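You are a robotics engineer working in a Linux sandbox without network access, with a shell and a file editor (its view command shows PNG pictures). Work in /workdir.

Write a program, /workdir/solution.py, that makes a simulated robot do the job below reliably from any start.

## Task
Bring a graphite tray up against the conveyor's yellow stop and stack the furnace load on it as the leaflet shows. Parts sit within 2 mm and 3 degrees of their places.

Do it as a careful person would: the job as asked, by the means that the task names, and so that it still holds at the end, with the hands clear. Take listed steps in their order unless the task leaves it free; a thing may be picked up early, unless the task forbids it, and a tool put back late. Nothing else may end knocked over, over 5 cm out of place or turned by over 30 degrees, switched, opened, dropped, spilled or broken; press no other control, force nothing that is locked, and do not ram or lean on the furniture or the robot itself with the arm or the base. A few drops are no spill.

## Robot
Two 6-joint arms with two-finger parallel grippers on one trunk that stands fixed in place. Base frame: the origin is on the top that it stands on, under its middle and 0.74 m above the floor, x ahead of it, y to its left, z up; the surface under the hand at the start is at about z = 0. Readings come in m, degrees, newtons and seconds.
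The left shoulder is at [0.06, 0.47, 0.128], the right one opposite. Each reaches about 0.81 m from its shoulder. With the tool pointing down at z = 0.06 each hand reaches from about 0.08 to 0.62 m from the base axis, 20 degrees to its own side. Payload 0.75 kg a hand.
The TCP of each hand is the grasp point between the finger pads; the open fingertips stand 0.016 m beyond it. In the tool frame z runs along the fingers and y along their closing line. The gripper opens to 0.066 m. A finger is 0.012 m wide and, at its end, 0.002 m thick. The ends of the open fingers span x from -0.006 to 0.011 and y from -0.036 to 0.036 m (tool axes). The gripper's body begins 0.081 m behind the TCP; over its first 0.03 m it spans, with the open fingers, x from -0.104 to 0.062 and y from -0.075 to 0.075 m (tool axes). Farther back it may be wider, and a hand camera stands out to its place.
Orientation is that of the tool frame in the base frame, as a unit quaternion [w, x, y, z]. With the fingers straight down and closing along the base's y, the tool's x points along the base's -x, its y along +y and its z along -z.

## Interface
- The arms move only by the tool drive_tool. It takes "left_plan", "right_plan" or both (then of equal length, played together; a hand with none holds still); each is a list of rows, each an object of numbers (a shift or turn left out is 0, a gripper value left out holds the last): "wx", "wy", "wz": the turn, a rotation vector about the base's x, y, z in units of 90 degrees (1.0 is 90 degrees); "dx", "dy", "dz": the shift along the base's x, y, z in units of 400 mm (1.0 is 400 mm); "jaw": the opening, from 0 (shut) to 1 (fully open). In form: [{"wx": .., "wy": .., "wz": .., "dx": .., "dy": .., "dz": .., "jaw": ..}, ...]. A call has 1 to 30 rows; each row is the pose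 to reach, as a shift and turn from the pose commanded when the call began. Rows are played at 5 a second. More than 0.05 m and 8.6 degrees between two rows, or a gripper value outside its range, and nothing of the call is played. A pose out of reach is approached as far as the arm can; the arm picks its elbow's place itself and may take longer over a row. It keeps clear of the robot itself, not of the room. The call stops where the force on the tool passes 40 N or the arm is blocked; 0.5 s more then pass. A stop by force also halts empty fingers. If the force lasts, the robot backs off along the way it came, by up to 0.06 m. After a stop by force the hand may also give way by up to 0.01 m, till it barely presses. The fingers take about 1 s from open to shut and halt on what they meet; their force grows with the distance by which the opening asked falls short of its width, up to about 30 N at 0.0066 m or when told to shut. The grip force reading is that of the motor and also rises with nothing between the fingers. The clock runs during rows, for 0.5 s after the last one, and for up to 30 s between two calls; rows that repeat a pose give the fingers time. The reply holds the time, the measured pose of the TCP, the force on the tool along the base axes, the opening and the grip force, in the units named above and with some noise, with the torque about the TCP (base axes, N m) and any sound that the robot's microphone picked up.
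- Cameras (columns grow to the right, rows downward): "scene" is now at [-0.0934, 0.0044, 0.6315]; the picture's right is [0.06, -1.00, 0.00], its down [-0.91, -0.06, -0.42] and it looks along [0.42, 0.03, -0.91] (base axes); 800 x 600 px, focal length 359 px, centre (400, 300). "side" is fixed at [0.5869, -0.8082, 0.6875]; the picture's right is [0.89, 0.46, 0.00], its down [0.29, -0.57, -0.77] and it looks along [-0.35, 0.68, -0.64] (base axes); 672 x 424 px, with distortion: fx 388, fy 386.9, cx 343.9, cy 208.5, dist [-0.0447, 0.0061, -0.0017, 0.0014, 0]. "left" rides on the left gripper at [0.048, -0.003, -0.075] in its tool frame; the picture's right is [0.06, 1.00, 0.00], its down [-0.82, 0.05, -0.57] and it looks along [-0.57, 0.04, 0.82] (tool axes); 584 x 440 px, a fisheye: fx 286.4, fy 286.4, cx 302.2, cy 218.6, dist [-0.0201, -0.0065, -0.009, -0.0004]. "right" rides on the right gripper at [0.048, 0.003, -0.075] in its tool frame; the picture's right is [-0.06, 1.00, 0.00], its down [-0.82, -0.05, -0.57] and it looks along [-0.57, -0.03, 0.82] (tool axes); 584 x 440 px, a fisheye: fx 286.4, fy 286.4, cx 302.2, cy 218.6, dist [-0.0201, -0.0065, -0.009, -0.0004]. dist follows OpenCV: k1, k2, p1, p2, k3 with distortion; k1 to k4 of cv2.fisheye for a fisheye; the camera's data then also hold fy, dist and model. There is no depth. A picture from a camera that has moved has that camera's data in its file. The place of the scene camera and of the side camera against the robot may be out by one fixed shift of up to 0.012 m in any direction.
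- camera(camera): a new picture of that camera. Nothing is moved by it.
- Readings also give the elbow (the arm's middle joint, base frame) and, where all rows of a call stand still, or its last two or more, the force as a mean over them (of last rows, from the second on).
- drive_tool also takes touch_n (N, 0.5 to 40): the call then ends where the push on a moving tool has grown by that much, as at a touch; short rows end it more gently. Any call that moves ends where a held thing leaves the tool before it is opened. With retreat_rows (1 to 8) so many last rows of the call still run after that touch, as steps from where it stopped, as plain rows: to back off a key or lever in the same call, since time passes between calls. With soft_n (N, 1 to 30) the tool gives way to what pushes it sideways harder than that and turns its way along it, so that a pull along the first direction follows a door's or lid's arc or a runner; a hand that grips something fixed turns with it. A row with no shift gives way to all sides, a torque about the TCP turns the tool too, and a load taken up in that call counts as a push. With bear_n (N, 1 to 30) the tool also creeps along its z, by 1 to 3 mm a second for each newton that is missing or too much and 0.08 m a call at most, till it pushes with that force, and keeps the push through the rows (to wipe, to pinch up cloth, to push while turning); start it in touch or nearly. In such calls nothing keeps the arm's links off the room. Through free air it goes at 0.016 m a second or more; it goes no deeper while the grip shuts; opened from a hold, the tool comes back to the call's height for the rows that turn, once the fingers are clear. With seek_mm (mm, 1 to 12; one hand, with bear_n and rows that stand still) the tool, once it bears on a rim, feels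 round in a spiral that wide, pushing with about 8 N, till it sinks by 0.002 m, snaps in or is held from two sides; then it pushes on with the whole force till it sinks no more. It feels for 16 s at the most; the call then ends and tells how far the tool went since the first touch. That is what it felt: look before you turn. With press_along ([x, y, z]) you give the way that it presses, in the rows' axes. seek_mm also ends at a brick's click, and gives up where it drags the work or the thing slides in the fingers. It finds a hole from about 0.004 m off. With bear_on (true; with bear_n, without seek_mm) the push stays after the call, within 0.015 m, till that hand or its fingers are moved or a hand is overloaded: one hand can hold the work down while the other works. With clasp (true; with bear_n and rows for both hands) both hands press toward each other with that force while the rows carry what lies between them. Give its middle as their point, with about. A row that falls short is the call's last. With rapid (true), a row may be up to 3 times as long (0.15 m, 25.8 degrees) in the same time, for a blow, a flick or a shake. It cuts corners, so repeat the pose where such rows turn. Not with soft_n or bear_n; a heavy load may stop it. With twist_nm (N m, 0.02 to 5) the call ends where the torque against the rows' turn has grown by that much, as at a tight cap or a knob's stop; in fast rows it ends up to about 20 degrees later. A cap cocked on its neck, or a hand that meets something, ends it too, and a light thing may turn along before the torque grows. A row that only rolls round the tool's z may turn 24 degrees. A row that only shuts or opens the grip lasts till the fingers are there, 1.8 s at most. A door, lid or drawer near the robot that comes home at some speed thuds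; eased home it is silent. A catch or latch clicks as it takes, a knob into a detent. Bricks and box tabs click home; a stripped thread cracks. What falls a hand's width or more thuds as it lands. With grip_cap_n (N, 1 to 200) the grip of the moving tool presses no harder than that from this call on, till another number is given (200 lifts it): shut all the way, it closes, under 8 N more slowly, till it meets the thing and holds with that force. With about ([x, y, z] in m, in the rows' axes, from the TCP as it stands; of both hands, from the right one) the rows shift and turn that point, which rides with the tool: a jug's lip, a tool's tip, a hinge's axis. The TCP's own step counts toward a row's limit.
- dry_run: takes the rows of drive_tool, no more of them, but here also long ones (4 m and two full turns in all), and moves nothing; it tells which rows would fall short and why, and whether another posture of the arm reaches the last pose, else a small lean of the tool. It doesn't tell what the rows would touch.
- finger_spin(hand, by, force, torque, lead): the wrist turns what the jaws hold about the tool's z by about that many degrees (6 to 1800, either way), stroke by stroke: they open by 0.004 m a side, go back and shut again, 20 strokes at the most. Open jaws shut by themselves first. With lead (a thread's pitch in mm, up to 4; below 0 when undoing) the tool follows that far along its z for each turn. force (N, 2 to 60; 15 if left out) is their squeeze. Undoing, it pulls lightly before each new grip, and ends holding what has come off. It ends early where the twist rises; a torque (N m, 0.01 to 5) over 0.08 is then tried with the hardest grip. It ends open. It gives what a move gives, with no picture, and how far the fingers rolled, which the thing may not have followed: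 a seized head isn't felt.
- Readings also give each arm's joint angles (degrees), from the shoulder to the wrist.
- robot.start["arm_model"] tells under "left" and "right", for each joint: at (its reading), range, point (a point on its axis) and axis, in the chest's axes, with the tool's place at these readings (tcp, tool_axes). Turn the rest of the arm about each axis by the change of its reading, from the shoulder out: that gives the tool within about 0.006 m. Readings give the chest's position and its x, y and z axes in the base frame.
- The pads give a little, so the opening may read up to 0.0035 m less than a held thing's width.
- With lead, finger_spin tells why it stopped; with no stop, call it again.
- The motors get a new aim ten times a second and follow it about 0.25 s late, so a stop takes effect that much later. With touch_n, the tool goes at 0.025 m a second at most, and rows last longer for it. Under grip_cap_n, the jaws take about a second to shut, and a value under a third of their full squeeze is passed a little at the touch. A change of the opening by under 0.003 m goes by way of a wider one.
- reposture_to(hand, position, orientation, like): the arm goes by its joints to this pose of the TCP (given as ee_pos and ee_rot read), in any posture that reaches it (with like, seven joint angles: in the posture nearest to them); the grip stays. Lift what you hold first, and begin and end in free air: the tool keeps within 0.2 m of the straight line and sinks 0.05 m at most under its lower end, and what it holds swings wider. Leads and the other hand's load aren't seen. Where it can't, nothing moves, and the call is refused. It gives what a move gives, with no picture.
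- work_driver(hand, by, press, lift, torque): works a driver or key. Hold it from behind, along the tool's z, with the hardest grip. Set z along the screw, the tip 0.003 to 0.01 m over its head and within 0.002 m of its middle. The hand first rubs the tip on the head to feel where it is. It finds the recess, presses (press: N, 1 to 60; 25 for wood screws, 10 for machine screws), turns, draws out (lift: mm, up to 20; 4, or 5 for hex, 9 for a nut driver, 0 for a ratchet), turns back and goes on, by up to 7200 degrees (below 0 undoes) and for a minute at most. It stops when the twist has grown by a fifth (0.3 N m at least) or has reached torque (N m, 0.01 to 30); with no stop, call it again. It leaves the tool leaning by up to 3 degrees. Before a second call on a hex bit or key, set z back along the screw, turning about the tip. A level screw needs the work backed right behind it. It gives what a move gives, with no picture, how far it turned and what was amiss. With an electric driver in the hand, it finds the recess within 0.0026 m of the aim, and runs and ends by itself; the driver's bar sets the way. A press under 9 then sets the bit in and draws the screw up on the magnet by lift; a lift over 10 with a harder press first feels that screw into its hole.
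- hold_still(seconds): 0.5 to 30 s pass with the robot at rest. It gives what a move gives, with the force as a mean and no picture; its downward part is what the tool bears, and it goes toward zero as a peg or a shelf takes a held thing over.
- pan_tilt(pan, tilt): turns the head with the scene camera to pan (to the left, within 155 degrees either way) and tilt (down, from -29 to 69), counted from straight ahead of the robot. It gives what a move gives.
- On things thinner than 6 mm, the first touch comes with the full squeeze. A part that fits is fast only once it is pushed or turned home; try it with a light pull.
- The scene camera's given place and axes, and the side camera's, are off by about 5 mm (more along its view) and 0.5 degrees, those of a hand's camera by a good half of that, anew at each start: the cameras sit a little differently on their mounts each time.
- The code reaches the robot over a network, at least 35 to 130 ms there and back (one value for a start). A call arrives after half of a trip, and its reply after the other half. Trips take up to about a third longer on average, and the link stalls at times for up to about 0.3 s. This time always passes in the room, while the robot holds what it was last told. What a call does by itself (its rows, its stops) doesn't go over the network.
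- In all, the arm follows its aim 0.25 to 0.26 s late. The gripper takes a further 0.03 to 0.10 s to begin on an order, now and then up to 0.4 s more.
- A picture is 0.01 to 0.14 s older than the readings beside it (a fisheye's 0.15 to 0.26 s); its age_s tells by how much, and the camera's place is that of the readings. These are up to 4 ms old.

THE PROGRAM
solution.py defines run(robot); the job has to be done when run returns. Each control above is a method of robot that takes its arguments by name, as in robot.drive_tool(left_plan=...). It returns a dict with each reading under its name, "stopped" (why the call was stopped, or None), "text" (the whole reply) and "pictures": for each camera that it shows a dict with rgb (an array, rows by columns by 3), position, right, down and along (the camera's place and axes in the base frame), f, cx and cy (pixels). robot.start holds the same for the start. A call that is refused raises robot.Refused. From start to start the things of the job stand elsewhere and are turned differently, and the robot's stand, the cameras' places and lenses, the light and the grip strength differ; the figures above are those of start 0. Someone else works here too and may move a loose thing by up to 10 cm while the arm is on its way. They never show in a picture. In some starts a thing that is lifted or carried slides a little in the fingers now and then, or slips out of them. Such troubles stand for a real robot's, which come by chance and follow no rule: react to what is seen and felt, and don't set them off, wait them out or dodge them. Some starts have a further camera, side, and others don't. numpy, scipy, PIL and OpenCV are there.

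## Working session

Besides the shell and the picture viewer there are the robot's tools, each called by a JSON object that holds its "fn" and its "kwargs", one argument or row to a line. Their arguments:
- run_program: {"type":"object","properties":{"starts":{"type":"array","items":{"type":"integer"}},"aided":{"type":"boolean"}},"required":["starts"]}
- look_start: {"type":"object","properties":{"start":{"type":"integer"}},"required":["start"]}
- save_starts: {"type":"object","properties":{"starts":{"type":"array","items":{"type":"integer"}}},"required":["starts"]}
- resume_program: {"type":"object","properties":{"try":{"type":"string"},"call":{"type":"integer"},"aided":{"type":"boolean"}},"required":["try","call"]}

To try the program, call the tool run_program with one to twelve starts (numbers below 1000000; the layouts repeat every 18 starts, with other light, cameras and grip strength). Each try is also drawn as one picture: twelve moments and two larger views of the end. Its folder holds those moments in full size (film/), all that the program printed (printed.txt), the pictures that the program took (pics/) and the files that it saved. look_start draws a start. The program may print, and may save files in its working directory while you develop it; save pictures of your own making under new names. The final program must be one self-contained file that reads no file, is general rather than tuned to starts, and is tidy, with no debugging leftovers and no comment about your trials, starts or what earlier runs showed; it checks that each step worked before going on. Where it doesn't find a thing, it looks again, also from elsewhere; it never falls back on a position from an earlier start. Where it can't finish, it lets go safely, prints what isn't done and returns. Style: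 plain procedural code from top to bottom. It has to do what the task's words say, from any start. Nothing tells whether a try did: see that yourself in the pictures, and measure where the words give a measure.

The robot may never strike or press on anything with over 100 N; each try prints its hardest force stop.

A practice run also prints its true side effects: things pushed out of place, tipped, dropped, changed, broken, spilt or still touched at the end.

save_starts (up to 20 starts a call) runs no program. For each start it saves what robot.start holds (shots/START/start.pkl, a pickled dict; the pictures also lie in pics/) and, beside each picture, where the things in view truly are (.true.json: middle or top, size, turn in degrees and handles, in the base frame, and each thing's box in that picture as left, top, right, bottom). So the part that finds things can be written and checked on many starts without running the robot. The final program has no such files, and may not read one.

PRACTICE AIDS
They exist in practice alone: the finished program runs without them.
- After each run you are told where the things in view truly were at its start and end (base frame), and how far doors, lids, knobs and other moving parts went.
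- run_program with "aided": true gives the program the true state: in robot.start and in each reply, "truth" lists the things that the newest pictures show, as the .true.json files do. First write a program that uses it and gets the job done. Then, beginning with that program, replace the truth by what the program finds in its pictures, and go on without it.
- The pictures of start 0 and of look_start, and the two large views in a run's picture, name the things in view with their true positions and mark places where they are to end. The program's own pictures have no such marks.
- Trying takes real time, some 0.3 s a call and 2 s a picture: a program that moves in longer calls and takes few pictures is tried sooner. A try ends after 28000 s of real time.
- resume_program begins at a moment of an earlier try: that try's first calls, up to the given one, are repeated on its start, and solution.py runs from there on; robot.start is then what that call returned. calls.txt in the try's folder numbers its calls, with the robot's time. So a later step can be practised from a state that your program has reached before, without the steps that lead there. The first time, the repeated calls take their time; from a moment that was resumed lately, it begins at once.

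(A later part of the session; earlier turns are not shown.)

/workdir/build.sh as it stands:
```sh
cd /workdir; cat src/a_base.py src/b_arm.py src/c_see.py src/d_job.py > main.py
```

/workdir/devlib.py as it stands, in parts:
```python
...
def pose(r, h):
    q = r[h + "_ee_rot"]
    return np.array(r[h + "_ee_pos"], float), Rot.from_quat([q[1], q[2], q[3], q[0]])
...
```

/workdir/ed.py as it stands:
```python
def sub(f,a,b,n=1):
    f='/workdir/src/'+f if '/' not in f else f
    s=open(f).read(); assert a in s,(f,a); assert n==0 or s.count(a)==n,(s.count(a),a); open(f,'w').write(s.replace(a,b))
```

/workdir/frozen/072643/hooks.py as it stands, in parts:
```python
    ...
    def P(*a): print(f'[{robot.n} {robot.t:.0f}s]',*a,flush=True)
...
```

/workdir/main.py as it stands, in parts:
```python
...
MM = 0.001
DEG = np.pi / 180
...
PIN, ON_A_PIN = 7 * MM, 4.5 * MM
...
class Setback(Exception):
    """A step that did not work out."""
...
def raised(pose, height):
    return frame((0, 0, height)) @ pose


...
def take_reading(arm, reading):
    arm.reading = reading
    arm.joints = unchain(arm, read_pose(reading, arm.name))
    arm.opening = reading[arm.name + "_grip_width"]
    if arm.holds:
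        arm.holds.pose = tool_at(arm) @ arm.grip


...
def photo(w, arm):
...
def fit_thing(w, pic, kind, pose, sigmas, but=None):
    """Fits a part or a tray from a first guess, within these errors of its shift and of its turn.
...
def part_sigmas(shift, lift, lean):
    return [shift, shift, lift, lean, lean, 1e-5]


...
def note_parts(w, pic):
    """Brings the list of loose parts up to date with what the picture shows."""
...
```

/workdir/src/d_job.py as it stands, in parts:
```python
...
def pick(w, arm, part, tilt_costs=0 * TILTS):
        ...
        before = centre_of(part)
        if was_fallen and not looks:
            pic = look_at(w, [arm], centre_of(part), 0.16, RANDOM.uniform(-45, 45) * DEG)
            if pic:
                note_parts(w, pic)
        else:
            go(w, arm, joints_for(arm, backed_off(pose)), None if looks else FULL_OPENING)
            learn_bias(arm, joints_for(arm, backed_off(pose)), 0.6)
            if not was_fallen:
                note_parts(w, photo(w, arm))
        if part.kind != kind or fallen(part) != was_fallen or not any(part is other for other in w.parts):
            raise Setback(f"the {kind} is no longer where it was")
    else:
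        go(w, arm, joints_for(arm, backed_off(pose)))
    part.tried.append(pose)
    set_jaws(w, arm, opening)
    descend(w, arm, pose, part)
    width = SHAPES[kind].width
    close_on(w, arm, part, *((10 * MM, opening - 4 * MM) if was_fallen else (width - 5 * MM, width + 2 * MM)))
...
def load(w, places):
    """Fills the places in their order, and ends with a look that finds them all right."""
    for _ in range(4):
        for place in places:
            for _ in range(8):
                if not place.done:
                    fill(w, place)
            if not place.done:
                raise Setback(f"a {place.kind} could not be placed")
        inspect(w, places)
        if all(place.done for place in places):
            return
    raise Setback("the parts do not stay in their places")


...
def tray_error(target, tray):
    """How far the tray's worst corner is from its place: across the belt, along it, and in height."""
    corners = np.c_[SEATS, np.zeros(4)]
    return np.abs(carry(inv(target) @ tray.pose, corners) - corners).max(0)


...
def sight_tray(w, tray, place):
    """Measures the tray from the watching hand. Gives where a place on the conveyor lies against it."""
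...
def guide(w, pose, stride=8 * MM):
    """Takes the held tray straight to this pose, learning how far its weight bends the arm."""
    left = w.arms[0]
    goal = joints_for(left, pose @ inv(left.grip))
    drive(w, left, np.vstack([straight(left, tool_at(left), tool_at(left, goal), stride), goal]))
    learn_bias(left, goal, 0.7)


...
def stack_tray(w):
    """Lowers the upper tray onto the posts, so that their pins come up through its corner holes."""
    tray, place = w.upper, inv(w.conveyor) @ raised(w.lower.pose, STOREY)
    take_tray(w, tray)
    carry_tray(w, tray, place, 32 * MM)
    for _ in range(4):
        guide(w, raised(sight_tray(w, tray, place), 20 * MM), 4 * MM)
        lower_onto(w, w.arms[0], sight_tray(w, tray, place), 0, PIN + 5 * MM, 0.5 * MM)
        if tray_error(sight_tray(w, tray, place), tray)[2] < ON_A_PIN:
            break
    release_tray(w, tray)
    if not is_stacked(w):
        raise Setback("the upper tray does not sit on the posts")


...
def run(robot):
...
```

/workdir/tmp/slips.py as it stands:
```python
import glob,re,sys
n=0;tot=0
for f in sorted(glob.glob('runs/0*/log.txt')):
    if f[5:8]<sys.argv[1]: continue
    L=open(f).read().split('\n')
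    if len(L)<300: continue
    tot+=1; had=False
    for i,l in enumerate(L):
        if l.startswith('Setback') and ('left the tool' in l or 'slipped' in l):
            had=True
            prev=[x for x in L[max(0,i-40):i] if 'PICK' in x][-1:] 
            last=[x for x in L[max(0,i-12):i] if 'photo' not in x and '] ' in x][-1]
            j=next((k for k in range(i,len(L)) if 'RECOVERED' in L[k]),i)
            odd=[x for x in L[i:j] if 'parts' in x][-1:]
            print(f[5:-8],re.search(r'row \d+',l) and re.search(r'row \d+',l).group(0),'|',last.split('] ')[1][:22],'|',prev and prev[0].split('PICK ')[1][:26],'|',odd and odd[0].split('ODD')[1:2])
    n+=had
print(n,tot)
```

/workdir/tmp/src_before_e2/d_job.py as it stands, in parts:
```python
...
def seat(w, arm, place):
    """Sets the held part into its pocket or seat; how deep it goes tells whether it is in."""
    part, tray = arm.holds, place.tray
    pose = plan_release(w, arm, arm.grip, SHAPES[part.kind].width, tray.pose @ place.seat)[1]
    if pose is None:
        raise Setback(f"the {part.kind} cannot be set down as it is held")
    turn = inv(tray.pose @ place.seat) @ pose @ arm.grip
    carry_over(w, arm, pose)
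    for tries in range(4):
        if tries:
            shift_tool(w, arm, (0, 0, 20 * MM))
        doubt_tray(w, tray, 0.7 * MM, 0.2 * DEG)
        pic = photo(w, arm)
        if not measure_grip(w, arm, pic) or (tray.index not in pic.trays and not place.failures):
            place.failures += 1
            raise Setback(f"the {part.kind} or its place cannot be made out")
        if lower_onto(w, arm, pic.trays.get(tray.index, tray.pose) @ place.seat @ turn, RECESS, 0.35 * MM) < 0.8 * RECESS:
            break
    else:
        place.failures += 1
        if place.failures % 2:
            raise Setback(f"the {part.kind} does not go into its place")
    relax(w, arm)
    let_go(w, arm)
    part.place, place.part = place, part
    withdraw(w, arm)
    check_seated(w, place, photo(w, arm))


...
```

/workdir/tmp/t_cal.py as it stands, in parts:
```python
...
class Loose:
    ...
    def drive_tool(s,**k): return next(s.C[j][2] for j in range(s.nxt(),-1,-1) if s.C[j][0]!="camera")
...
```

View /workdir/runs/027_start82/film.png

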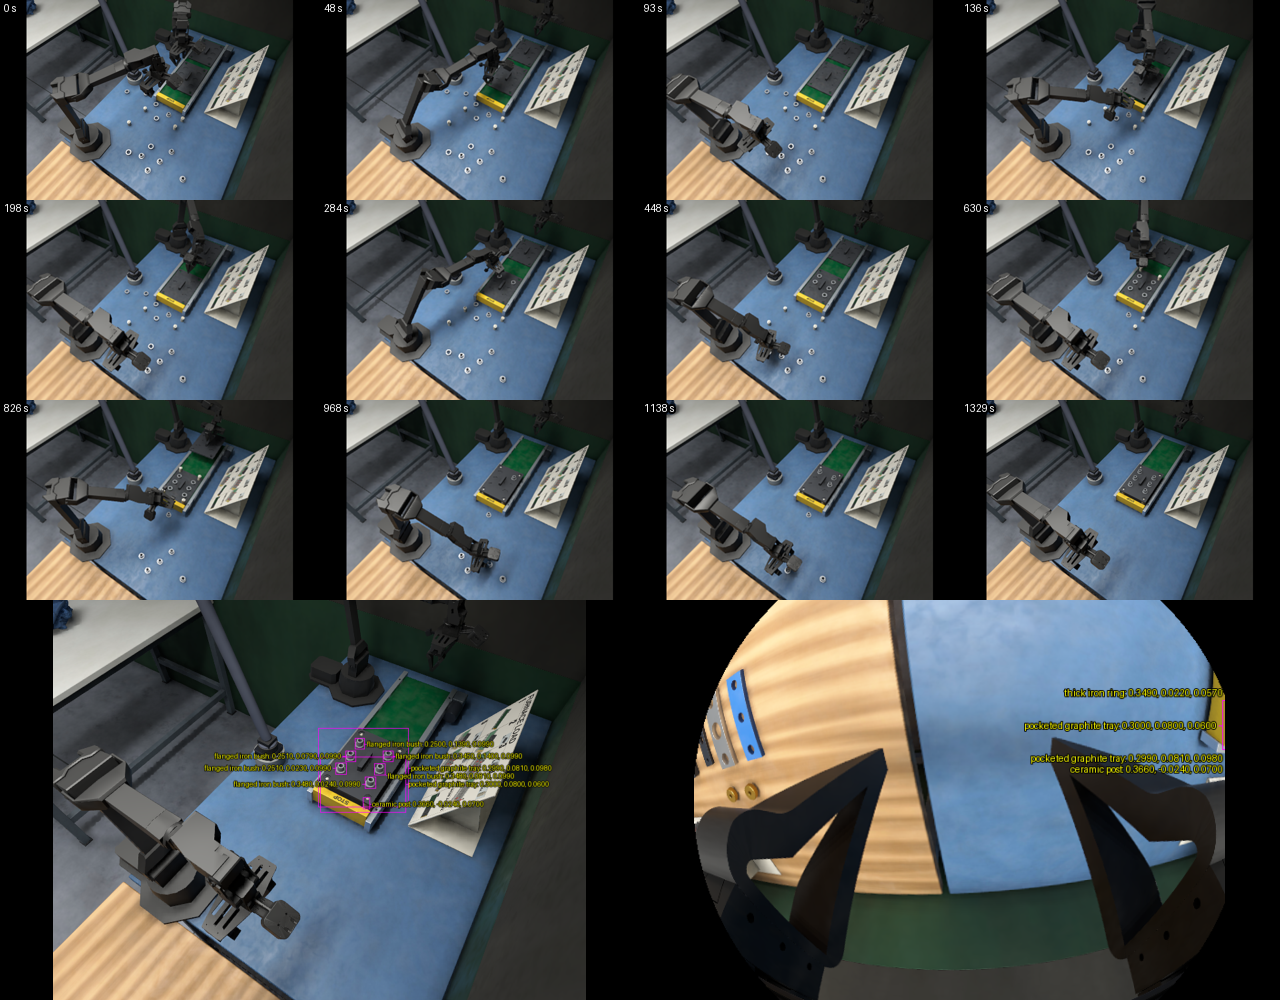

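```bash
cd /workdir; for f in runs/02[567]_start*/log.txt; do echo $f | cut -c6-18; awk '/STACK_TRAY/{p=1} p&&/LOWERED tray/{print "   " $0; q=1; next} q&&/SIGHT/{print "   " $0; q=0} p&&/TRAY SET/{print "   " $0; p=0} /SIGHT/&&!p{last=$0} /STACK_TRAY/{print "  L" last}' $f | sed 's/\[[0-9]* [0-9]*s\]//; s/tool \[[^]]*\]//; s/lean.*F/F/' | cut -c1-110; done | head -130
```

```text
025_start1006
  L SIGHT [-0.93  0.06 -0.23] [0.07 0.15 0.  ]  F [5.5, -1.0, 1.3] ([299, -21, 60], 0, -90.0)
    LOWERED tray [-0.22  0.36  1.  ] F [-1.1, 3.7, 5.7]
    SIGHT [-0.15  0.59  0.12] [-0.04  0.11 -0.13]  F [-1.1, 3.7, 5.7] ([298, -21, 98], 0, -90.0)
    TRAY SET [ -0.84 123.57  89.43] [-0.06 -0.05 -0.25] ([298, -20, 98], 0, -90.0)
025_start1008
  L SIGHT [-0.3   0.08 -0.37] [0.03 0.29 0.16]  F [5.1, 0.0, 1.6] ([299, 30, 60], 0, -90.0)
    LOWERED tray [-0.02  0.82  1.02] F [-4.1, 6.6, 0.6]
    SIGHT [-0.6   0.54  1.49] [0.14 0.23 0.1 ]  F [-4.1, 6.6, 0.6] ([299, 30, 98], 0, -90.0)
    TRAY SET [ -0.98 123.78  90.28] [0.08 0.45 0.26] ([299, 30, 98], 0, -90.0)
025_start1009
  L SIGHT [-0.42  0.14 -0.18] [-0.    0.12  0.16]  F [5.2, -1.3, 3.2] ([299, 30, 60], 0, -90.0)
    LOWERED tray [ 0.32 -0.09  1.04] F [-3.6, 4.5, 5.6]
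    SIGHT [0.06 0.27 1.41] [ 0.25  0.25 -0.13]  F [-3.6, 4.5, 5.6] ([299, 30, 98], 0, -90.0)
    TRAY SET [ -0.57 122.9   91.06] [0.13 0.4  0.05] ([299, 30, 98], 0, -90.0)
025_start60/l
  L SIGHT [ 0.52  0.09 -0.16] [-0.04  0.19 -0.06]  F [5.6, 0.2, 1.8] ([300, 79, 60], 0, -90.0)
    LOWERED tray [ 0.48 -0.43  0.65] F [-3.3, 5.4, 4.6]
    SIGHT [ 0.19 -0.29  1.18] [0.29 0.44 0.24]  F [-3.3, 5.4, 4.6] ([301, 79, 98], 0, -90.0)
    TRAY SET [  0.99 122.26  90.81] [0.19 0.27 0.02] ([301, 79, 98], 0, -90.0)
025_start65/l
  L SIGHT [-0.28 -0.13  0.06] [0.   0.19 0.31]  F [5.1, 0.3, 1.1] ([300, 30, 60], 0, -90.0)
    LOWERED tray [-0.19  0.19  0.4 ] F [-2.1, 3.4, 4.6]
    SIGHT [-0.29  0.28  0.72] [0.11 0.22 0.11]  F [-2.1, 3.4, 4.6] ([299, 29, 98], 0, -90.0)
    TRAY SET [ -0.49 122.86  89.26] [-0.24  0.28  0.32] ([299, 29, 98], 0, -90.0)
025_start72/l
  L SIGHT [-0.35 -0.01 -0.09] [ 0.05  0.18 -0.31]  F [5.4, -0.7, 1.0] ([300, 29, 60], 0, -90.0)
    LOWERED tray [0.83 0.13 0.56] F [-2.6, 4.8, 4.7]
    SIGHT [ 0.37 -0.11  1.27] [0.23 0.26 0.2 ]  F [-2.6, 4.8, 4.7] ([300, 29, 98], 0, -90.0)
    TRAY SET [ -0.61 122.43  90.49] [-0.01  0.67  0.18] ([300, 29, 98], 0, -90.0)
025_start73/l
  L SIGHT [-0.33  0.13 -0.15] [ 0.02  0.06 -0.1 ]  F [4.5, -0.1, 2.8] ([299, 29, 60], 0, -90.0)
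    LOWERED tray [ 0.2  -0.41  0.47] F [-4.8, 8.1, 2.1]
    SIGHT [0.02 0.29 0.07] [-0.07  0.28 -0.11]  F [-4.8, 8.1, 2.1] ([299, 29, 98], 0, -90.0)
    TRAY SET [ -0.48 122.84  90.13] [ 0.01  0.19 -0.18] ([299, 29, 98], 0, -90.0)
025_start77/l
  L SIGHT [-0.06  0.1  -0.41] [ 0.07  0.11 -0.01]  F [3.8, 0.0, 0.4] ([300, -21, 60], 0, -90.0)
    LOWERED tray [0.36 0.06 1.12] F [-0.9, 4.1, 4.2]
    SIGHT [-0.38 -0.14  1.43] [0.19 0.26 0.36]  F [-0.9, 4.1, 4.2] ([299, -21, 98], 0, -90.0)
    TRAY SET [ -1.06 123.01  90.48] [0.06 0.45 0.41] ([299, -21, 98], 0, -90.0)
026_start74/l
  L SIGHT [ 0.16 -0.3   0.04] [-0.03  0.12 -0.33]  F [3.7, -0.4, 0.9] ([299, 29, 60], 0, -90.0)
    LOWERED tray [ 0.31 -0.04  0.39] F [0.1, -0.4, 5.5]
    SIGHT [-0.04  0.22 -0.56] [-0.15  0.41  0.27]  F [0.1, -0.4, 5.5] ([299, 29, 98], 0, -90.0)
    TRAY SET [ -0.13 122.51  89.58] [-0.06  0.36 -0.01] ([299, 29, 98], 0, -90.0)
026_start75/l
  L SIGHT [ 0.69 -0.13 -0.03] [-0.02  0.12 -0.12]  F [3.0, -0.4, 0.3] ([301, 29, 60], 0, -90.0)
    LOWERED tray [0.11 0.56 0.54] F [-1.8, 4.7, 3.8]
    SIGHT [-0.17  0.74 -0.41] [-0.1   0.2  -0.14]  F [-1.8, 4.7, 3.8] ([300, 29, 98], 0, -90.0)
    TRAY SET [  0.56 123.55  88.81] [-0.12  0.47 -0.16] ([300, 30, 98], 0, -90.0)
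026_start76/l
  L SIGHT [0.3  0.1  0.28] [-0.09  0.11 -0.47]  F [4.7, -0.4, 0.9] ([300, 80, 60], 0, -90.0)
    LOWERED tray [ 0.13 -0.77  0.63] F [-3.1, 3.8, 7.0]
    SIGHT [ 0.17 -0.28  0.39] [0.18 0.3  0.09]  F [-3.1, 3.8, 7.0] ([300, 79, 98], 0, -91.0)
    TRAY SET [ -0.05 122.5   89.65] [-0.15  0.53 -0.11] ([300, 79, 98], 0, -91.0)
026_start78/l
  L SIGHT [ 0.27 -0.18  0.09] [-0.08  0.17 -0.27]  F [5.0, 0.4, 1.4] ([300, 79, 60], 0, -90.0)
    LOWERED tray [0.27 0.49 0.32] F [-3.4, 6.1, 1.0]
    SIGHT [-0.23  0.46  0.98] [0.34 0.3  0.2 ]  F [-3.4, 6.1, 1.0] ([300, 79, 98], 0, -90.0)
    TRAY SET [  0.09 122.93  89.81] [-0.13  0.43 -0.05] ([300, 79, 98], 0, -90.0)
026_start79/l
  L SIGHT [ 0.33 -0.27  0.09] [-0.14  0.06 -0.09]  F [5.3, 0.0, 2.0] ([300, 30, 60], 0, -90.0)
    LOWERED tray [ 0.35 -0.61  0.59] F [-2.9, 5.9, 2.2]
    SIGHT [-0.07 -0.31  0.37] [ 0.17  0.28 -0.33]  F [-2.9, 5.9, 2.2] ([300, 28, 98], 0, -91.0)
    TRAY SET [  0.18 121.64  90.63] [-0.04  0.32  0.02] ([300, 28, 98], 0, -90.0)
026_start80/l
  L SIGHT [ 0.76  0.19 -0.14] [-0.02  0.16 -0.33]  F [5.2, -1.0, 1.3] ([301, 29, 60], 0, -90.0)
    LOWERED tray [-0.18 -0.44  1.04] F [-0.7, 2.3, 5.7]
    SIGHT [ 0.16 -0.71  2.56] [ 0.4   0.   -0.05]  F [-0.7, 2.3, 5.7] ([300, 29, 98], 0, -90.0)
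    TRAY SET [  1.25 122.    91.93] [ 0.21 -0.22 -0.59] ([300, 29, 98], 0, -90.0)
027_start65/l
  L SIGHT [-0.8   0.01 -0.1 ] [-0.    0.16  0.29]  F [4.2, -1.1, 1.1] ([299, 30, 60], 0, -90.0)
    LOWERED tray [-0.15 -0.03  0.82] F [-2.7, 5.7, 4.4]
    SIGHT [-0.03  0.33  0.22] [-0.02  0.14 -0.04]  F [-2.7, 5.7, 4.4] ([299, 29, 98], 0, -90.0)
    TRAY SET [ -0.75 122.88  89.77] [-0.06  0.05  0.08] ([299, 29, 98], 0, -90.0)
027_start81/l
  L SIGHT [-0.19  0.13  0.02] [-0.02  0.12  0.09]  F [1.3, -0.5, -2.4] ([300, 30, 60], 0, -90.0)
    LOWERED tray [-0.14  0.17  1.29] F [-4.0, 5.8, 2.2]
    SIGHT [-0.14  0.14  0.85] [0.15 0.25 0.18]  F [-4.0, 5.8, 2.2] ([299, 29, 98], 0, -90.0)
    TRAY SET [ -0.21 122.89  89.61] [-0.15  0.22  0.18] ([299, 29, 98], 0, -90.0)
027_start82/l
  L SIGHT [0.17 0.47 0.16] [-0.13  0.2   0.55]  F [0.5, -1.8, -3.4] ([300, 80, 60], 0, -90.0)
    LOWERED tray [-0.57  0.66  0.51] F [-2.9, 5.3, 2.9]
    SIGHT [-0.8   1.13  0.74] [ 0.31  0.19 -0.04]  F [-2.9, 5.3, 2.9] ([299, 81, 98], 0, -90.0)
    TRAY SET [ -0.23 124.82  90.08] [0.47 0.17 0.29] ([299, 81, 98], 0, -90.0)
027_start83/l
  L SIGHT [ 0.17 -0.07 -0.04] [-0.02  0.08  0.37]  F [5.1, 0.4, 1.6] ([300, 29, 60], 0, -90.0)
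    LOWERED tray [-1.12 -0.26  0.6 ] F [-4.6, 7.2, 1.0]
    SIGHT [-1.07 -0.36  0.34] [-0.2   0.06 -0.27]  F [-4.6, 7.2, 1.0] ([299, 29, 98], 0, -90.0)
    TRAY SET [ -0.59 122.25  89.09] [-0.35  0.02 -0.01] ([299, 29, 98], 0, -90.0)
027_start84/l
  L SIGHT [ 0.68  0.04 -0.28] [-0.1   0.14 -0.22]  F [5.6, -0.4, 0.8] ([300, 29, 60], 0, -90.0)
    LOWERED tray [ 0.08 -0.59  0.94] F [-3.1, 7.4, 2.4]
    SIGHT [-0.37 -0.54  1.31] [0.21 0.42 0.18]  F [-3.1, 7.4, 2.4] ([300, 29, 98], 0, -90.0)
    TRAY SET [  0.58 122.03  90.19] [-0.1   0.39 -0.12] ([300, 29, 98], 0, -90.0)
027_start85/l
  L SIGHT [ 0.2   0.08 -0.26] [0.01 0.03 0.27]  F [5.5, 0.2, 2.7] ([300, 29, 60], 0, -90.0)
    LOWERED tray [-0.51  0.1   1.19] F [-3.7, 7.4, 3.1]
    SIGHT [-0.4   0.11  1.45] [ 0.16  0.11 -0.11]  F [-3.7, 7.4, 3.1] ([299, 29, 98], 0, -90.0)
    TRAY SET [ -0.24 123.34  89.47] [-0.25 -0.02  0.04] ([299, 30, 98], 0, -90.0)
027_start86/l
  L SIGHT [ 0.64  0.03 -0.24] [-0.03  0.14  0.02]  F [5.1, -0.8, 1.5] ([300, 29, 60], 0, -90.0)
    LOWERED tray [0.35 0.32 1.1 ] F [-1.1, 3.2, 5.5]
    SIGHT [0.42 0.28 0.98] [ 0.03  0.1  -0.  ]  F [-1.1, 3.2, 5.5] ([301, 29, 98], 0, -90.0)
    TRAY SET [  0.38 122.79  90.58] [-0.11  0.43  0.27] ([301, 29, 98], 0, -90.0)
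027_start87/l
  L SIGHT [ 0.41 -0.04 -0.1 ] [-0.02  0.12  0.06]  F [1.6, -1.2, -3.6] ([301, 30, 60], 0, -90.0)
    LOWERED tray [-0.58 -0.7   0.6 ] F [-1.9, 3.4, 6.0]
    SIGHT [-0.61 -0.54  1.27] [0.34 0.05 0.02]  F [-1.9, 3.4, 6.0] ([300, 28, 98], 0, -90.0)
    TRAY SET [ -0.19 122.12  89.63] [-0.08  0.2   0.16] ([300, 28, 98], 0, -90.0)
027_start88/l
  L SIGHT [ 1.27  0.75 -0.29] [-0.05  0.27  0.21]  F [0.5, -1.4, -2.4] ([302, -20, 60], 0, -90.0)
    LOWERED tray [-0.27  0.05  1.61] F [-5.3, 10.8, 3.1]
    SIGHT [-0.28  0.39  0.46] [-0.02 -0.09 -0.02]  F [-5.3, 10.8, 3.1] ([301, -20, 98], 0, -90.0)
    TRAY SET [  0.9  123.84  88.71] [-0.36  0.39  0.28] ([301, -20, 98], 0, -90.0)
027_start89/l
  L SIGHT [-0.44  0.14  0.29] [-0.1   0.16  0.17]  F [5.5, -1.2, 1.5] ([299, 29, 60], 0, -90.0)
    LOWERED tray [ 0.2  -0.21  0.39] F [-3.4, 6.8, 0.1]
    SIGHT [-0.17  0.08  0.61] [0.28 0.11 0.02]  F [-3.4, 6.8, 0.1] ([299, 29, 98], 0, -90.0)
    TRAY SET [ -0.39 122.94  89.83] [0.06 0.27 0.2 ] ([299, 29, 98], 0, -90.0)
027_start90/l
  L SIGHT [ 0.5   0.34 -0.38] [-0.04  0.32 -0.29]  F [4.8, 0.2, 1.9] ([300, 30, 60], 0, -90.0)
    LOWERED tray [ 0.09 -0.32  0.91] F [-5.0, 8.6, 3.0]
    SIGHT [-0.16 -0.44  1.75] [0.26 0.29 0.29]  F [-5.0, 8.6, 3.0] ([300, 29, 98], 0, -90.0)
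    TRAY SET [  0.24 122.33  90.33] [-0.02  0.35  0.04] ([300, 29, 98], 0, -90.0)
027_start91/l
  L SIGHT [-0.34 -0.44 -0.11] [ 0.    0.13 -0.15]  F [5.3, -0.5, 2.0] ([300, 30, 60], 0, -90.0)
    LOWERED tray [-0.15  0.52  1.01] F [-2.5, 6.5, 3.9]
    SIGHT [-0.13  0.64  0.72] [0.14 0.3  0.19]  F [-2.5, 6.5, 3.9] ([299, 29, 98], 0, -90.0)
    TRAY SET [ -0.21 122.78  89.77] [-0.09  0.23 -0.08] ([299, 29, 98], 0, -90.0)
```

```bash
cd /workdir; for f in runs/027_start8[237]/log.txt runs/026_start7[59]/log.txt; do echo $f; awk '/STACK_TRAY/{p=1} p{print} p&&/TRAY SET/{p=0}' $f | tail -13 | grep -v photo | sed 's/\[[0-9]* [0-9]*s\]//' | cut -c1-150; done; for f in runs/0{15,16,17,18,20,25,26,27}_start*/log.txt; do awk -v f=$f '/STACK_TRAY/{p=1;n=0} p&&/LOWERED tray/{n++} p&&/TRAY SET/{p=0; if(n>1)print f,n}' $f; done
```

```text
runs/027_start82/log.txt
 guided [-1.46 -0.32 -4.36] [ 0.55  0.64 -0.22] bias [ 0.07 -1.03 -0.68 -0.16 -0.14  0.17]
 SIGHT [-0.75  0.77 21.19] [1.03 0.58 0.04] tool [301.5   80.68 139.32] F [-4.7, 5.9, -7.0] ([299, 80, 118], 1, -89.0)
 guided [ 1.75 -0.19 -2.67] [ 0.48  0.17 -0.15] bias [-0.01 -1.51 -0.29 -0.24 -0.4   0.02]
 SIGHT [ 1.86 -0.54 17.26] [ 0.39  0.14 -0.14] tool [303.8   79.94 135.45] F [4.4, -7.0, -4.1] ([302, 79, 114], 0, -90.0)
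 settle 2 miss [-0.25  0.14  0.17] bias [ 0.05 -1.35 -0.44 -0.07 -0.3  -0.07]
 LOWERED tray [-0.57  0.66  0.51] lean [-0.08  0.29] tool 10 F [-2.9, 5.3, 2.9]
 SIGHT [-0.8   1.13  0.74] [ 0.31  0.19 -0.04] tool [301.27  81.28 118.68] F [-2.9, 5.3, 2.9] ([299, 81, 98], 0, -90.0)
 TRAY SET [ -0.23 124.82  90.08] [0.47 0.17 0.29] ([299, 81, 98], 0, -90.0)
runs/027_start83/log.txt
 guided [-1.4  -0.88 -4.51] [ 0.34  0.22 -0.11] bias [ 0.06 -1.12 -0.9  -0.22  0.04  0.17]
 SIGHT [-0.3   0.2  26.69] [-0.02 -0.02 -0.37] tool [304.47  28.23 139.04] F [-4.2, 8.0, -6.9] ([300, 29, 124], 0, -90.0)
 guided [ 0.21 -0.7  -0.24] [-0.09  0.08 -0.16] bias [ 0.03 -1.22 -0.78 -0.12  0.03  0.01]
 SIGHT [ 0.5  -1.22 19.99] [-0.08 -0.04 -0.08] tool [305.14  27.14 132.12] F [0.6, -0.5, -1.3] ([300, 28, 117], 0, -90.0)
 settle 5 miss [-0.32 -0.54 -0.9 ] bias [ 0.03 -1.38 -0.7  -0.16  0.08  0.02]
 LOWERED tray [-1.12 -0.26  0.6 ] lean [-0.38  0.35] tool 9 F [-4.6, 7.2, 1.0]
 SIGHT [-1.07 -0.36  0.34] [-0.2   0.06 -0.27] tool [303.56  27.82 112.72] F [-4.6, 7.2, 1.0] ([299, 29, 98], 0, -90.0)
 TRAY SET [ -0.59 122.25  89.09] [-0.35  0.02 -0.01] ([299, 29, 98], 0, -90.0)
runs/027_start87/log.txt
 guided [ 1.59  1.91 -7.46] [0.45 0.46 0.24] bias [ 0.21 -1.   -1.05 -0.35  0.25 -0.02]
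 SIGHT [ 2.78  1.95 24.12] [0.61 0.14 0.52] tool [298.68  32.71 137.45] F [-4.1, 7.5, -7.3] ([303, 31, 121], 0, -89.0)
 guided [ 1.13  1.05 -1.02] [0.27 0.3  0.14] bias [ 0.06 -1.18 -0.88 -0.26 -0.02 -0.07]
 SIGHT [ 1.35  1.19 18.74] [0.28 0.22 0.07] tool [297.21  31.88 132.29] F [2.8, -5.6, -3.7] ([302, 30, 116], 0, -90.0)
 settle 2 miss [ 0.28 -0.45  0.55] bias [ 0.11 -1.41 -0.67 -0.32 -0.09  0.04]
 LOWERED tray [-0.58 -0.7   0.6 ] lean [-0.39  0.27] tool 11 F [-1.9, 3.4, 6.0]
 SIGHT [-0.61 -0.54  1.27] [0.34 0.05 0.02] tool [295.14  30.17 114.12] F [-1.9, 3.4, 6.0] ([300, 28, 98], 0, -90.0)
 TRAY SET [ -0.19 122.12  89.63] [-0.08  0.2   0.16] ([300, 28, 98], 0, -90.0)
runs/026_start75/log.txt
 guided [ 0.37  1.61 -6.35] [0.48 0.3  0.2 ] bias [ 0.03 -0.89 -1.3  -0.21  0.29  0.09]
 SIGHT [ 1.15  2.5  26.1 ] [ 0.61 -0.01  0.3 ] tool [300.52  30.03 138.08] F [-4.0, 7.3, -6.9] ([301, 31, 123], 1, -90.0)
 guided [-0.54 -1.52 -1.21] [ 0.21  0.19 -0.41] bias [ 0.1  -1.24 -0.88 -0.15  0.   -0.11]
 SIGHT [-0.16 -1.72 18.93] [ 0.03  0.22 -0.37] tool [299.02  26.07 130.79] F [1.4, -1.8, -1.1] ([300, 27, 116], 0, -91.0)
 settle 2 miss [ 0.1  -0.4   0.22] bias [ 0.01 -1.25 -0.82 -0.06  0.06  0.09]
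 LOWERED tray [0.11 0.56 0.54] lean [-0.56  0.57] tool 10 F [-1.8, 4.7, 3.8]
 SIGHT [-0.17  0.74 -0.41] [-0.1   0.2  -0.14] tool [299.08  28.42 112.38] F [-1.8, 4.7, 3.8] ([300, 29, 98], 0, -90.0)
 TRAY SET [  0.56 123.55  88.81] [-0.12  0.47 -0.16] ([300, 30, 98], 0, -90.0)
runs/026_start79/log.txt
 guided [-3.13 -0.34 -5.39] [ 0.46  0.22 -0.17] bias [ 0.14 -1.03 -0.99 -0.36 -0.04  0.28]
 SIGHT [-1.54 -0.49 26.89] [0.37 0.1  0.01] tool [293.23  27.39 138.28] F [-4.9, 8.7, -7.1] ([298, 28, 124], 0, -90.0)
 guided [ 0.13 -0.53  0.54] [ 0.06  0.28 -0.13] bias [ 0.08 -1.2  -0.64 -0.19 -0.36  0.13]
 SIGHT [ 0.11 -0.26 20.51] [ 0.11  0.12 -0.21] tool [295.02  27.37 131.93] F [1.1, -0.9, -2.5] ([300, 29, 117], 0, -90.0)
 settle 2 miss [-0.11  0.44 -0.78] bias [ 0.06 -1.3  -0.9  -0.28 -0.03 -0.08]
 LOWERED tray [ 0.35 -0.61  0.59] lean [-0.16  0.61] tool 11 F [-2.9, 5.9, 2.2]
 SIGHT [-0.07 -0.31  0.37] [ 0.17  0.28 -0.33] tool [295.22  27.09 112.  ] F [-2.9, 5.9, 2.2] ([300, 28, 98], 0, -91.0)
 TRAY SET [  0.18 121.64  90.63] [-0.04  0.32  0.02] ([300, 28, 98], 0, -90.0)
runs/016_start41/log.txt 2
runs/017_start44/log.txt 3
```

```bash
cd /workdir; for s in 87 91 83; do echo == $s; grep -n "Setback\|PICK\|ASIDE\|ODD\|RECOVERED\|CLOSED" runs/027_start$s/log.txt | grep -B3 -A4 "Setback" | cut -c1-150; done
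```

```text
== 87
91:[86 183s] PICK right ring(345,-197,6 lean 0 to 49) ([345, -200, 7], 0, 81.0)
101:[96 209s] CLOSED ring 27.7 grip [ 7.55  0.   22.68] [-0.42 -0.   -0.91]
113:[109 234s] PICK right ring(372,-366,6 lean 0 to -48) ([369, -369, 7], 0, 173.0)
117:Setback: the ring is no longer where it was.
121:[113 245s] RECOVERED 16
122:[113 245s] PICK right ring(388,-309,6 lean 0 to 135) ([385, -313, 7], 0, 172.0)
131:[122 265s] CLOSED ring 28.3 grip [ 2.5   0.   21.26] [-0.25  0.   -0.97]
143:[140 306s] PICK right ring(258,-196,7 lean 0 to 34) ([258, -197, 7], 0, 20.0)
--
544:[542 1109s] CLOSED bush 18.1 grip [ 4.66  0.   27.12] [-0.08  0.   -1.  ]
556:[555 1134s] PICK right bush(79,-279,10 lean 0 to -23) ([77, -278, 11], 0, 59.0)
565:[563 1150s] CLOSED bush 18.3 grip [ 1.05  0.   26.78] [ 0.09  0.   -1.  ]
568:Setback: the right arm was stopped (stopped in row 11 (right hand): the held thing left the tool; the commanded pose is now the measured one).
593:[583 1193s] RECOVERED 15
596:[585 1198s] parts 16 b ODD bush(39,-64,12 lean 108 to 79) ([44, -65, 12], 105, 165.0)
597:[585 1198s] PICK right bush(39,-64,12 lean 108 to 79) ([44, -65, 12], 105, 165.0)
600:[587 1208s] parts 16 b ODD bush(40,-65,12 lean 105 to 78) ([44, -65, 12], 105, 165.0)
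605:Setback: the bush has been moved.
606:[593 1230s] RECOVERED 16
607:[593 1230s] PICK right bush(40,-65,12 lean 105 to 78) ([44, -65, 12], 105, 165.0)
610:[595 1242s] parts 16 b ODD bush(40,-66,13 lean 104 to 80) ([44, -65, 12], 105, 165.0)
615:Setback: the bush has been moved.
616:[600 1260s] RECOVERED 16
617:[600 1260s] PICK right bush(40,-66,13 lean 104 to 80) ([44, -65, 12], 105, 165.0)
620:[602 1270s] parts 16 b ODD bush(40,-65,13 lean 106 to 77) ([44, -65, 12], 105, 165.0)
625:[609 1292s] CLOSED bush 21.8 grip [0.4  8.97 9.21] [ 0.18 -0.97  0.19]
626:Setback: the bush has slipped out of the right hand.
627:Setback: the right arm was stopped (stopped in row 1 (right hand): the held thing left the tool; the commanded pose is now the measured one).
631:[615 1306s] RECOVERED 16
632:[615 1306s] PICK right bush(65,-109,11 lean 0 to 2) ([67, -109, 11], 0, -161.0)
641:[623 1322s] CLOSED bush 18.5 grip [ 4.39  0.   25.63] [ 0. -0. -1.]
== 91
175:[164 364s] CLOSED ring 28.8 grip [ 4.63  0.   22.55] [-0.26 -0.   -0.97]
187:[178 391s] PICK right ring(113,-182,6 lean 0 to 144) ([112, -181, 7], 0, -156.0)
196:[186 407s] CLOSED ring 28.4 grip [ 3.84  0.   21.36] [-0.25 -0.   -0.97]
199:Setback: the right arm was stopped (stopped in row 11 (right hand): the held thing left the tool; the commanded pose is now the measured one).
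206:[194 422s] RECOVERED 16
207:[194 422s] PICK right ring(113,-118,6 lean 0 to 143) ([113, -118, 7], 0, -155.0)
216:[203 442s] CLOSED ring 28.3 grip [ 2.84  0.   21.45] [-0.25 -0.   -0.97]
228:[215 464s] PICK right ring(326,-248,4 lean 0 to 175) ([322, -251, 7], 0, -130.0)
237:[224 483s] CLOSED ring 28.3 grip [ 0.44  0.   21.48] [-0.08 -0.   -1.  ]
249:[238 511s] PICK right ring(231,-296,6 lean 0 to -45) ([227, -298, 7], 0, 14.0)
258:[245 525s] CLOSED ring 29.0 grip [ 3.31  0.   23.56] [-0.09 -0.   -1.  ]
261:Setback: the ring cannot be made out in the fingers.
262:Setback: the right arm was stopped (stopped in row 1 (right hand): the held thing left the tool; the commanded pose is now the measured one).
266:[250 533s] RECOVERED 16
267:[250 533s] PICK right ring(254,-326,6 lean 0 to -21) ([247, -327, 7], 0, 15.0)
276:[259 550s] CLOSED ring 28.2 grip [ 1.65  0.   22.17] [ 0.01 -0.   -1.  ]
288:[277 588s] PICK right ring(171,-341,5 lean 0 to 52) ([165, -340, 7], 0, 158.0)
--
543:[511 1095s] PICK right bush(187,-192,12 lean 0 to -153) ([186, -192, 11], 0, -58.0)
552:[520 1114s] CLOSED bush 18.6 grip [ 3.39  0.   25.46] [-0.25 -0.   -0.97]
564:[533 1139s] PICK right bush(436,-275,10 lean 1 to 134) ([430, -280, 11], 0, 25.0)
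573:Setback: the right hand missed the bush.
574:[544 1163s] RECOVERED 16
575:[544 1163s] PICK right bush(409,-136,12 lean 0 to 179) ([407, -139, 11], 0, -103.0)
584:[553 1183s] CLOSED bush 19.0 grip [ 3.67  0.   24.78] [-0.09  0.   -1.  ]
596:[567 1212s] PICK right bush(436,-276,10 lean 1 to 140) None
600:Setback: the bush is no longer where it was.
604:[571 1221s] RECOVERED 16
605:[571 1221s] PICK right bush(509,-325,9 lean 0 to 140) ([501, -330, 11], 0, 23.0)
614:[580 1240s] CLOSED bush 18.6 grip [ 1.99  0.   26.64] [-0.08 -0.   -1.  ]
626:[592 1262s] PICK right bush(183,-401,10 lean 0 to 54) ([174, -401, 11], 0, -168.0)
== 83
147:[132 274s] PICK left ring(148,-66,5 lean 0 to 166) ([139, -67, 7], 0, 33.0)
157:[141 295s] CLOSED ring 28.4 grip [ 2.1   0.   21.08] [-0.09  0.   -1.  ]
169:[154 320s] PICK right ring(405,-260,5 lean 0 to -163) ([396, -260, 7], 0, -155.0)
174:Setback: the ring is no longer where it was.
175:[157 331s] RECOVERED 16
176:[157 331s] PICK right ring(466,-236,8 lean 0 to 32) ([484, -228, 7], 0, -158.0)
180:Setback: the ring is no longer where it was.
181:[159 337s] RECOVERED 16
182:[159 337s] PICK right ring(490,-227,8 lean 0 to 59) ([484, -228, 7], 0, -158.0)
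191:[167 354s] CLOSED ring 28.5 grip [ 6.09  0.   22.1 ] [-0.26  0.   -0.97]
203:[183 388s] PICK right ring(185,-242,6 lean 0 to 159) ([177, -242, 7], 0, 112.0)
--
224:[206 434s] PICK right ring(197,-379,6 lean 0 to -36) ([187, -379, 7], 0, -2.0)
233:[215 454s] CLOSED ring 29.0 grip [-3.36  0.   19.36] [ 0.36  0.   -0.93]
245:[230 486s] PICK right ring(70,-68,6 lean 0 to -136) ([64, -66, 7], 0, -73.0)
257:Setback: the right hand missed the ring.
258:[243 518s] RECOVERED 16
259:[243 518s] PICK right ring(77,-327,5 lean 0 to -85) ([68, -329, 7], 0, -116.0)
268:[252 537s] CLOSED ring 28.6 grip [-2.82  0.   20.95] [ 0.36 -0.   -0.93]
286:[273 580s] PICK right ring(70,-68,9 lean 0 to 55) None
290:Setback: the ring is no longer where it was.
291:[275 587s] RECOVERED 16
292:[275 587s] PICK right ring(65,-38,5 lean 0 to -90) ([59, -36, 7], 0, -111.0)
301:[283 612s] CLOSED ring 28.4 grip [ 0.99  0.   22.6 ] [ 0.34 -0.   -0.94]
342:[316 678s] PICK right ring(355,-28,57 lean 0 to -6) ([347, -28, 59], 6, 117.0)
```

```bash
cd /workdir; sed -n 596,632p runs/027_start87/log.txt | cut -c1-200; ls runs/027_start87/pics | tail -40 | head -30
```

```text
[585 1198s] parts 16 b ODD bush(39,-64,12 lean 108 to 79) ([44, -65, 12], 105, 165.0)
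[585 1198s] PICK right bush(39,-64,12 lean 108 to 79) ([44, -65, 12], 105, 165.0)
[586 1208s] travel right [  42.62 -139.93   92.91] q [ 92. -91. 121.   2.  38.   3.] miss [ 0.04 -0.39  0.32  0.53  0.1  -0.02]
[587 1208s] photo right False off  [0.91 0.79] [12 77] {}
[587 1208s] parts 16 b ODD bush(40,-65,12 lean 105 to 78) ([44, -65, 12], 105, 165.0)
[588 1217s] travel right [ 80.65 -73.69  56.95] q [  65.  -58.   96.   50.   72. -123.] miss [ 0.06  0.09  0.18 -0.17 -0.07 -0.36]
[591 1226s] settle 2 miss [0.74 0.38 0.01] bias [ 0.08 -0.72 -0.48  0.25  0.26  0.17]
[592 1226s] photo right False off  [0.   0.78] [ 0 77] {}
[592 1226s]   last look 1.00 0.73 [ 7.05 -2.08  1.93]
Setback: the bush has been moved.
[593 1230s] RECOVERED 16
[593 1230s] PICK right bush(40,-65,12 lean 105 to 78) ([44, -65, 12], 105, 165.0)
[594 1242s] travel right [  43.2  -140.65   93.06] q [ 92. -91. 122.   2.  38.   3.] miss [-0.06 -0.09 -0.02 -0.1   0.23  0.55]
[595 1242s] photo right False off  [0.89 0.8 ] [13 77] {}
[595 1242s] parts 16 b ODD bush(40,-66,13 lean 104 to 80) ([44, -65, 12], 105, 165.0)
[596 1250s] travel right [ 81.13 -73.63  58.05] q [  65.  -57.   95.   49.   73. -123.] miss [ 0.12  0.09 -0.03 -0.06  0.08 -0.09]
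[598 1256s] settle 1 miss [-0.02  0.57  0.46] bias [-0.03 -0.82 -0.3   0.36  0.1   0.14]
[599 1256s] photo right False off  [0.   0.79] [ 0 77] {}
[599 1256s]   last look 1.00 0.71 [ 6.52 -0.37  1.01]
Setback: the bush has been moved.
[600 1260s] RECOVERED 16
[600 1260s] PICK right bush(40,-66,13 lean 104 to 80) ([44, -65, 12], 105, 165.0)
[601 1270s] travel right [  43.35 -142.16   94.16] q [ 92. -91. 122.   2.  38.   3.] miss [-0.34 -0.32  0.33  0.22  0.11  0.38]
[602 1270s] photo right False off  [0.91 0.81] [11 77] {}
[602 1270s] parts 16 b ODD bush(40,-65,13 lean 106 to 77) ([44, -65, 12], 105, 165.0)
[603 1278s] travel right [ 80.64 -74.48  57.05] q [  65.  -58.   97.   51.   71. -122.] miss [-0.15  0.16 -0.05  0.08 -0.25  0.13]
[606 1287s] settle 2 miss [-0.7  -0.47  0.15] bias [-0.07 -0.65 -0.51  0.26  0.42  0.19]
[607 1290s]   descent goal q [  69.8  -55.    99.1   54.7   64.3 -124.6] miss [-0.26 -0.04  0.1   0.32  0.37 -0.27] [ 0.49 -0.62  0.98] bias [-0.07 -0.65 -0.51  0.26  0.42  0.19] F [0.6, 0.9, 2.0] 
[608 1291s] descend miss [-0.39 -1.24  0.83] [-0.21  0.34 -0.09] tilt 45
[609 1292s] CLOSED bush 21.8 grip [0.4  8.97 9.21] [ 0.18 -0.97  0.19]
Setback: the bush has slipped out of the right hand.
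Setback: the right arm was stopped (stopped in row 1 (right hand): the held thing left the tool; the commanded pose is now the measured one).
[614 1306s] travel right [  90.12 -142.86  195.99] q [ 81. -75.  81.   7. 100.  17.] miss [ 0.17  0.37 -0.32  0.15  0.6   0.51]
[615 1306s] photo right True off [ 1.  -0.3 -0.7] [0.97 0.84 0.95] [109  77  91] {1: (([  0.17, 122.15,  89.77]), ([-0.11,  0.23,  0.01]))}
[615 1306s] parts 16 b
[615 1306s] RECOVERED 16
[615 1306s] PICK right bush(65,-109,11 lean 0 to 2) ([67, -109, 11], 0, -161.0)
635_right.json
635_right.png
638_right.json
638_right.png
640_right.json
640_right.png
642_right.json
642_right.png
644_right.json
644_right.png
649_right.json
649_right.png
652_right.json
652_right.png
657_right.json
657_right.png
660_right.json
660_right.png
673_right.json
673_right.png
675_right.json
675_right.png
678_right.json
678_right.png
684_right.json
684_right.png
686_right.json
686_right.png
694_right.json
694_right.png
```

```bash
cd /workdir; cat > tmp/e16.py <<'E'
import sys; sys.path.insert(0,'/workdir')
from ed import sub
sub('src/d_job.py','''            if not was_fallen:
                note_parts(w, photo(w, arm))
        if part.kind''','''            if was_fallen:
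                fit = fit_thing(w, photo(w, arm), kind, part.pose, part_sigmas(4 * MM, MM, 2 * DEG), part)
                part.pose = fit.pose if fit.sight > 0.5 and fit.match > 0.6 else part.pose
            else:
                note_parts(w, photo(w, arm))
        if part.kind''')
sub('src/d_job.py','''    """Lowers the upper tray onto the posts, so that their pins come up through its corner holes."""''',
'''    """Lowers the upper tray onto the posts, so that their pins come up through its corner holes.
    It has to lie in the middle of its play, since that of the bushes comes on top."""''')
sub('src/d_job.py','''    for _ in range(4):
        guide(w, raised(sight_tray(w, tray, place), 20 * MM), 4 * MM)''','''    for tries in range(4):
        guide(w, raised(sight_tray(w, tray, place), 20 * MM), 4 * MM)''')
sub('src/d_job.py','''        if tray_error(sight_tray(w, tray, place), tray)[2] < ON_A_PIN:
            break''','''        error = tray_error(sight_tray(w, tray, place), tray)
        if error[2] < ON_A_PIN and norm(error[:2]) < (1.1 + 0.3 * tries) * MM:
            break''')
E
python tmp/e16.py; sh build.sh
cat > exp8.py <<'E'
"""Full job with deliberate drops from carrying height and forced second lowerings of the tray (practice only)."""
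import numpy as np, sys
def job(M,robot):
    M.MOST_SETBACKS=30
    rng=np.random.default_rng(int(abs(robot.start['left_ee_pos'][1]*1e4+robot.start['right_ee_pos'][1]*1e5+robot.start['left_ft_force'][0]*100)))
    oc=M.command; left={'ring':1,'post':2,'bush':2}
    def command(w,arm,poses,opening=None):
        t=arm.holds
        if t is not None and t.kind in left and left[t.kind] and len(poses)>8:
            names=[sys._getframe(k).f_code.co_name for k in range(1,7)]
            if 'carry_over' in names and 'seat' in names and rng.random()<0.4:
                k=min(len(poses),int(rng.integers(7,16)))
                left[t.kind]-=1
                oc(w,arm,poses[:k],opening)
                M.P('DROP',t.kind,(t.pose[:3,3]*1e3).round())
                robot.drive_tool(**{arm.name+'_plan':[{'jaw':(arm.opening+0.012)/0.066}]*3})
                M.take_reading(arm,robot.drive_tool(**{arm.name+'_plan':[{'jaw':0}]}))
                raise M.Setback('dropped on purpose')
        return oc(w,arm,poses,opening)
    M.command=command
    ote=M.tray_error; n=[2]
    def te(target,tray):
        e=ote(target,tray)
        if sys._getframe(1).f_code.co_name=='stack_tray':
            M.P('STACK ERROR',e*1e3)
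            if n[0]: n[0]-=1; return e+(0.003,0,0)
        return e
    M.tray_error=te
    M.run(robot)
E
python tmp/slips.py 027 2>&1 | tail -20; sh mk.sh exp8.py
```

```text
027_start65 row 9 | inhand True [ 3.63  0. | right bush(329,-324,11 lea | [' bush(350,-402,13 lean 107 to 104) ([341, -403, 12], 106, 147.0)']
027_start81 row 12 | CLOSED ring 28.5 grip  | right ring(223,-260,7 lean | []
027_start81 row 12 | CLOSED ring 27.9 grip  | right ring(230,-270,5 lean | [' ring(223,-272,16 lean 89 to -17) ([217, -273, 15], 90, -108.0)']
027_start82 None | CLOSED bush 18.1 grip  | right bush(480,-349,11 lea | []
027_start87 row 11 | inhand True [ 0.55  0. | right bush(79,-279,10 lean | []
027_start87 None | CLOSED bush 21.8 grip  | right bush(40,-66,13 lean  | []
027_start87 row 1 | CLOSED bush 21.8 grip  | right bush(40,-66,13 lean  | []
027_start88 row 12 | CLOSED bush 19.0 grip  | right bush(227,-251,10 lea | []
027_start89 row 12 | CLOSED bush 19.0 grip  | right bush(361,-387,10 lea | []
027_start91 row 11 | inhand True [ 3.63  0. | right ring(113,-182,6 lean | []
027_start91 row 1 | inhand False [ 3.31  0 | right ring(231,-296,6 lean | []
7 12
```

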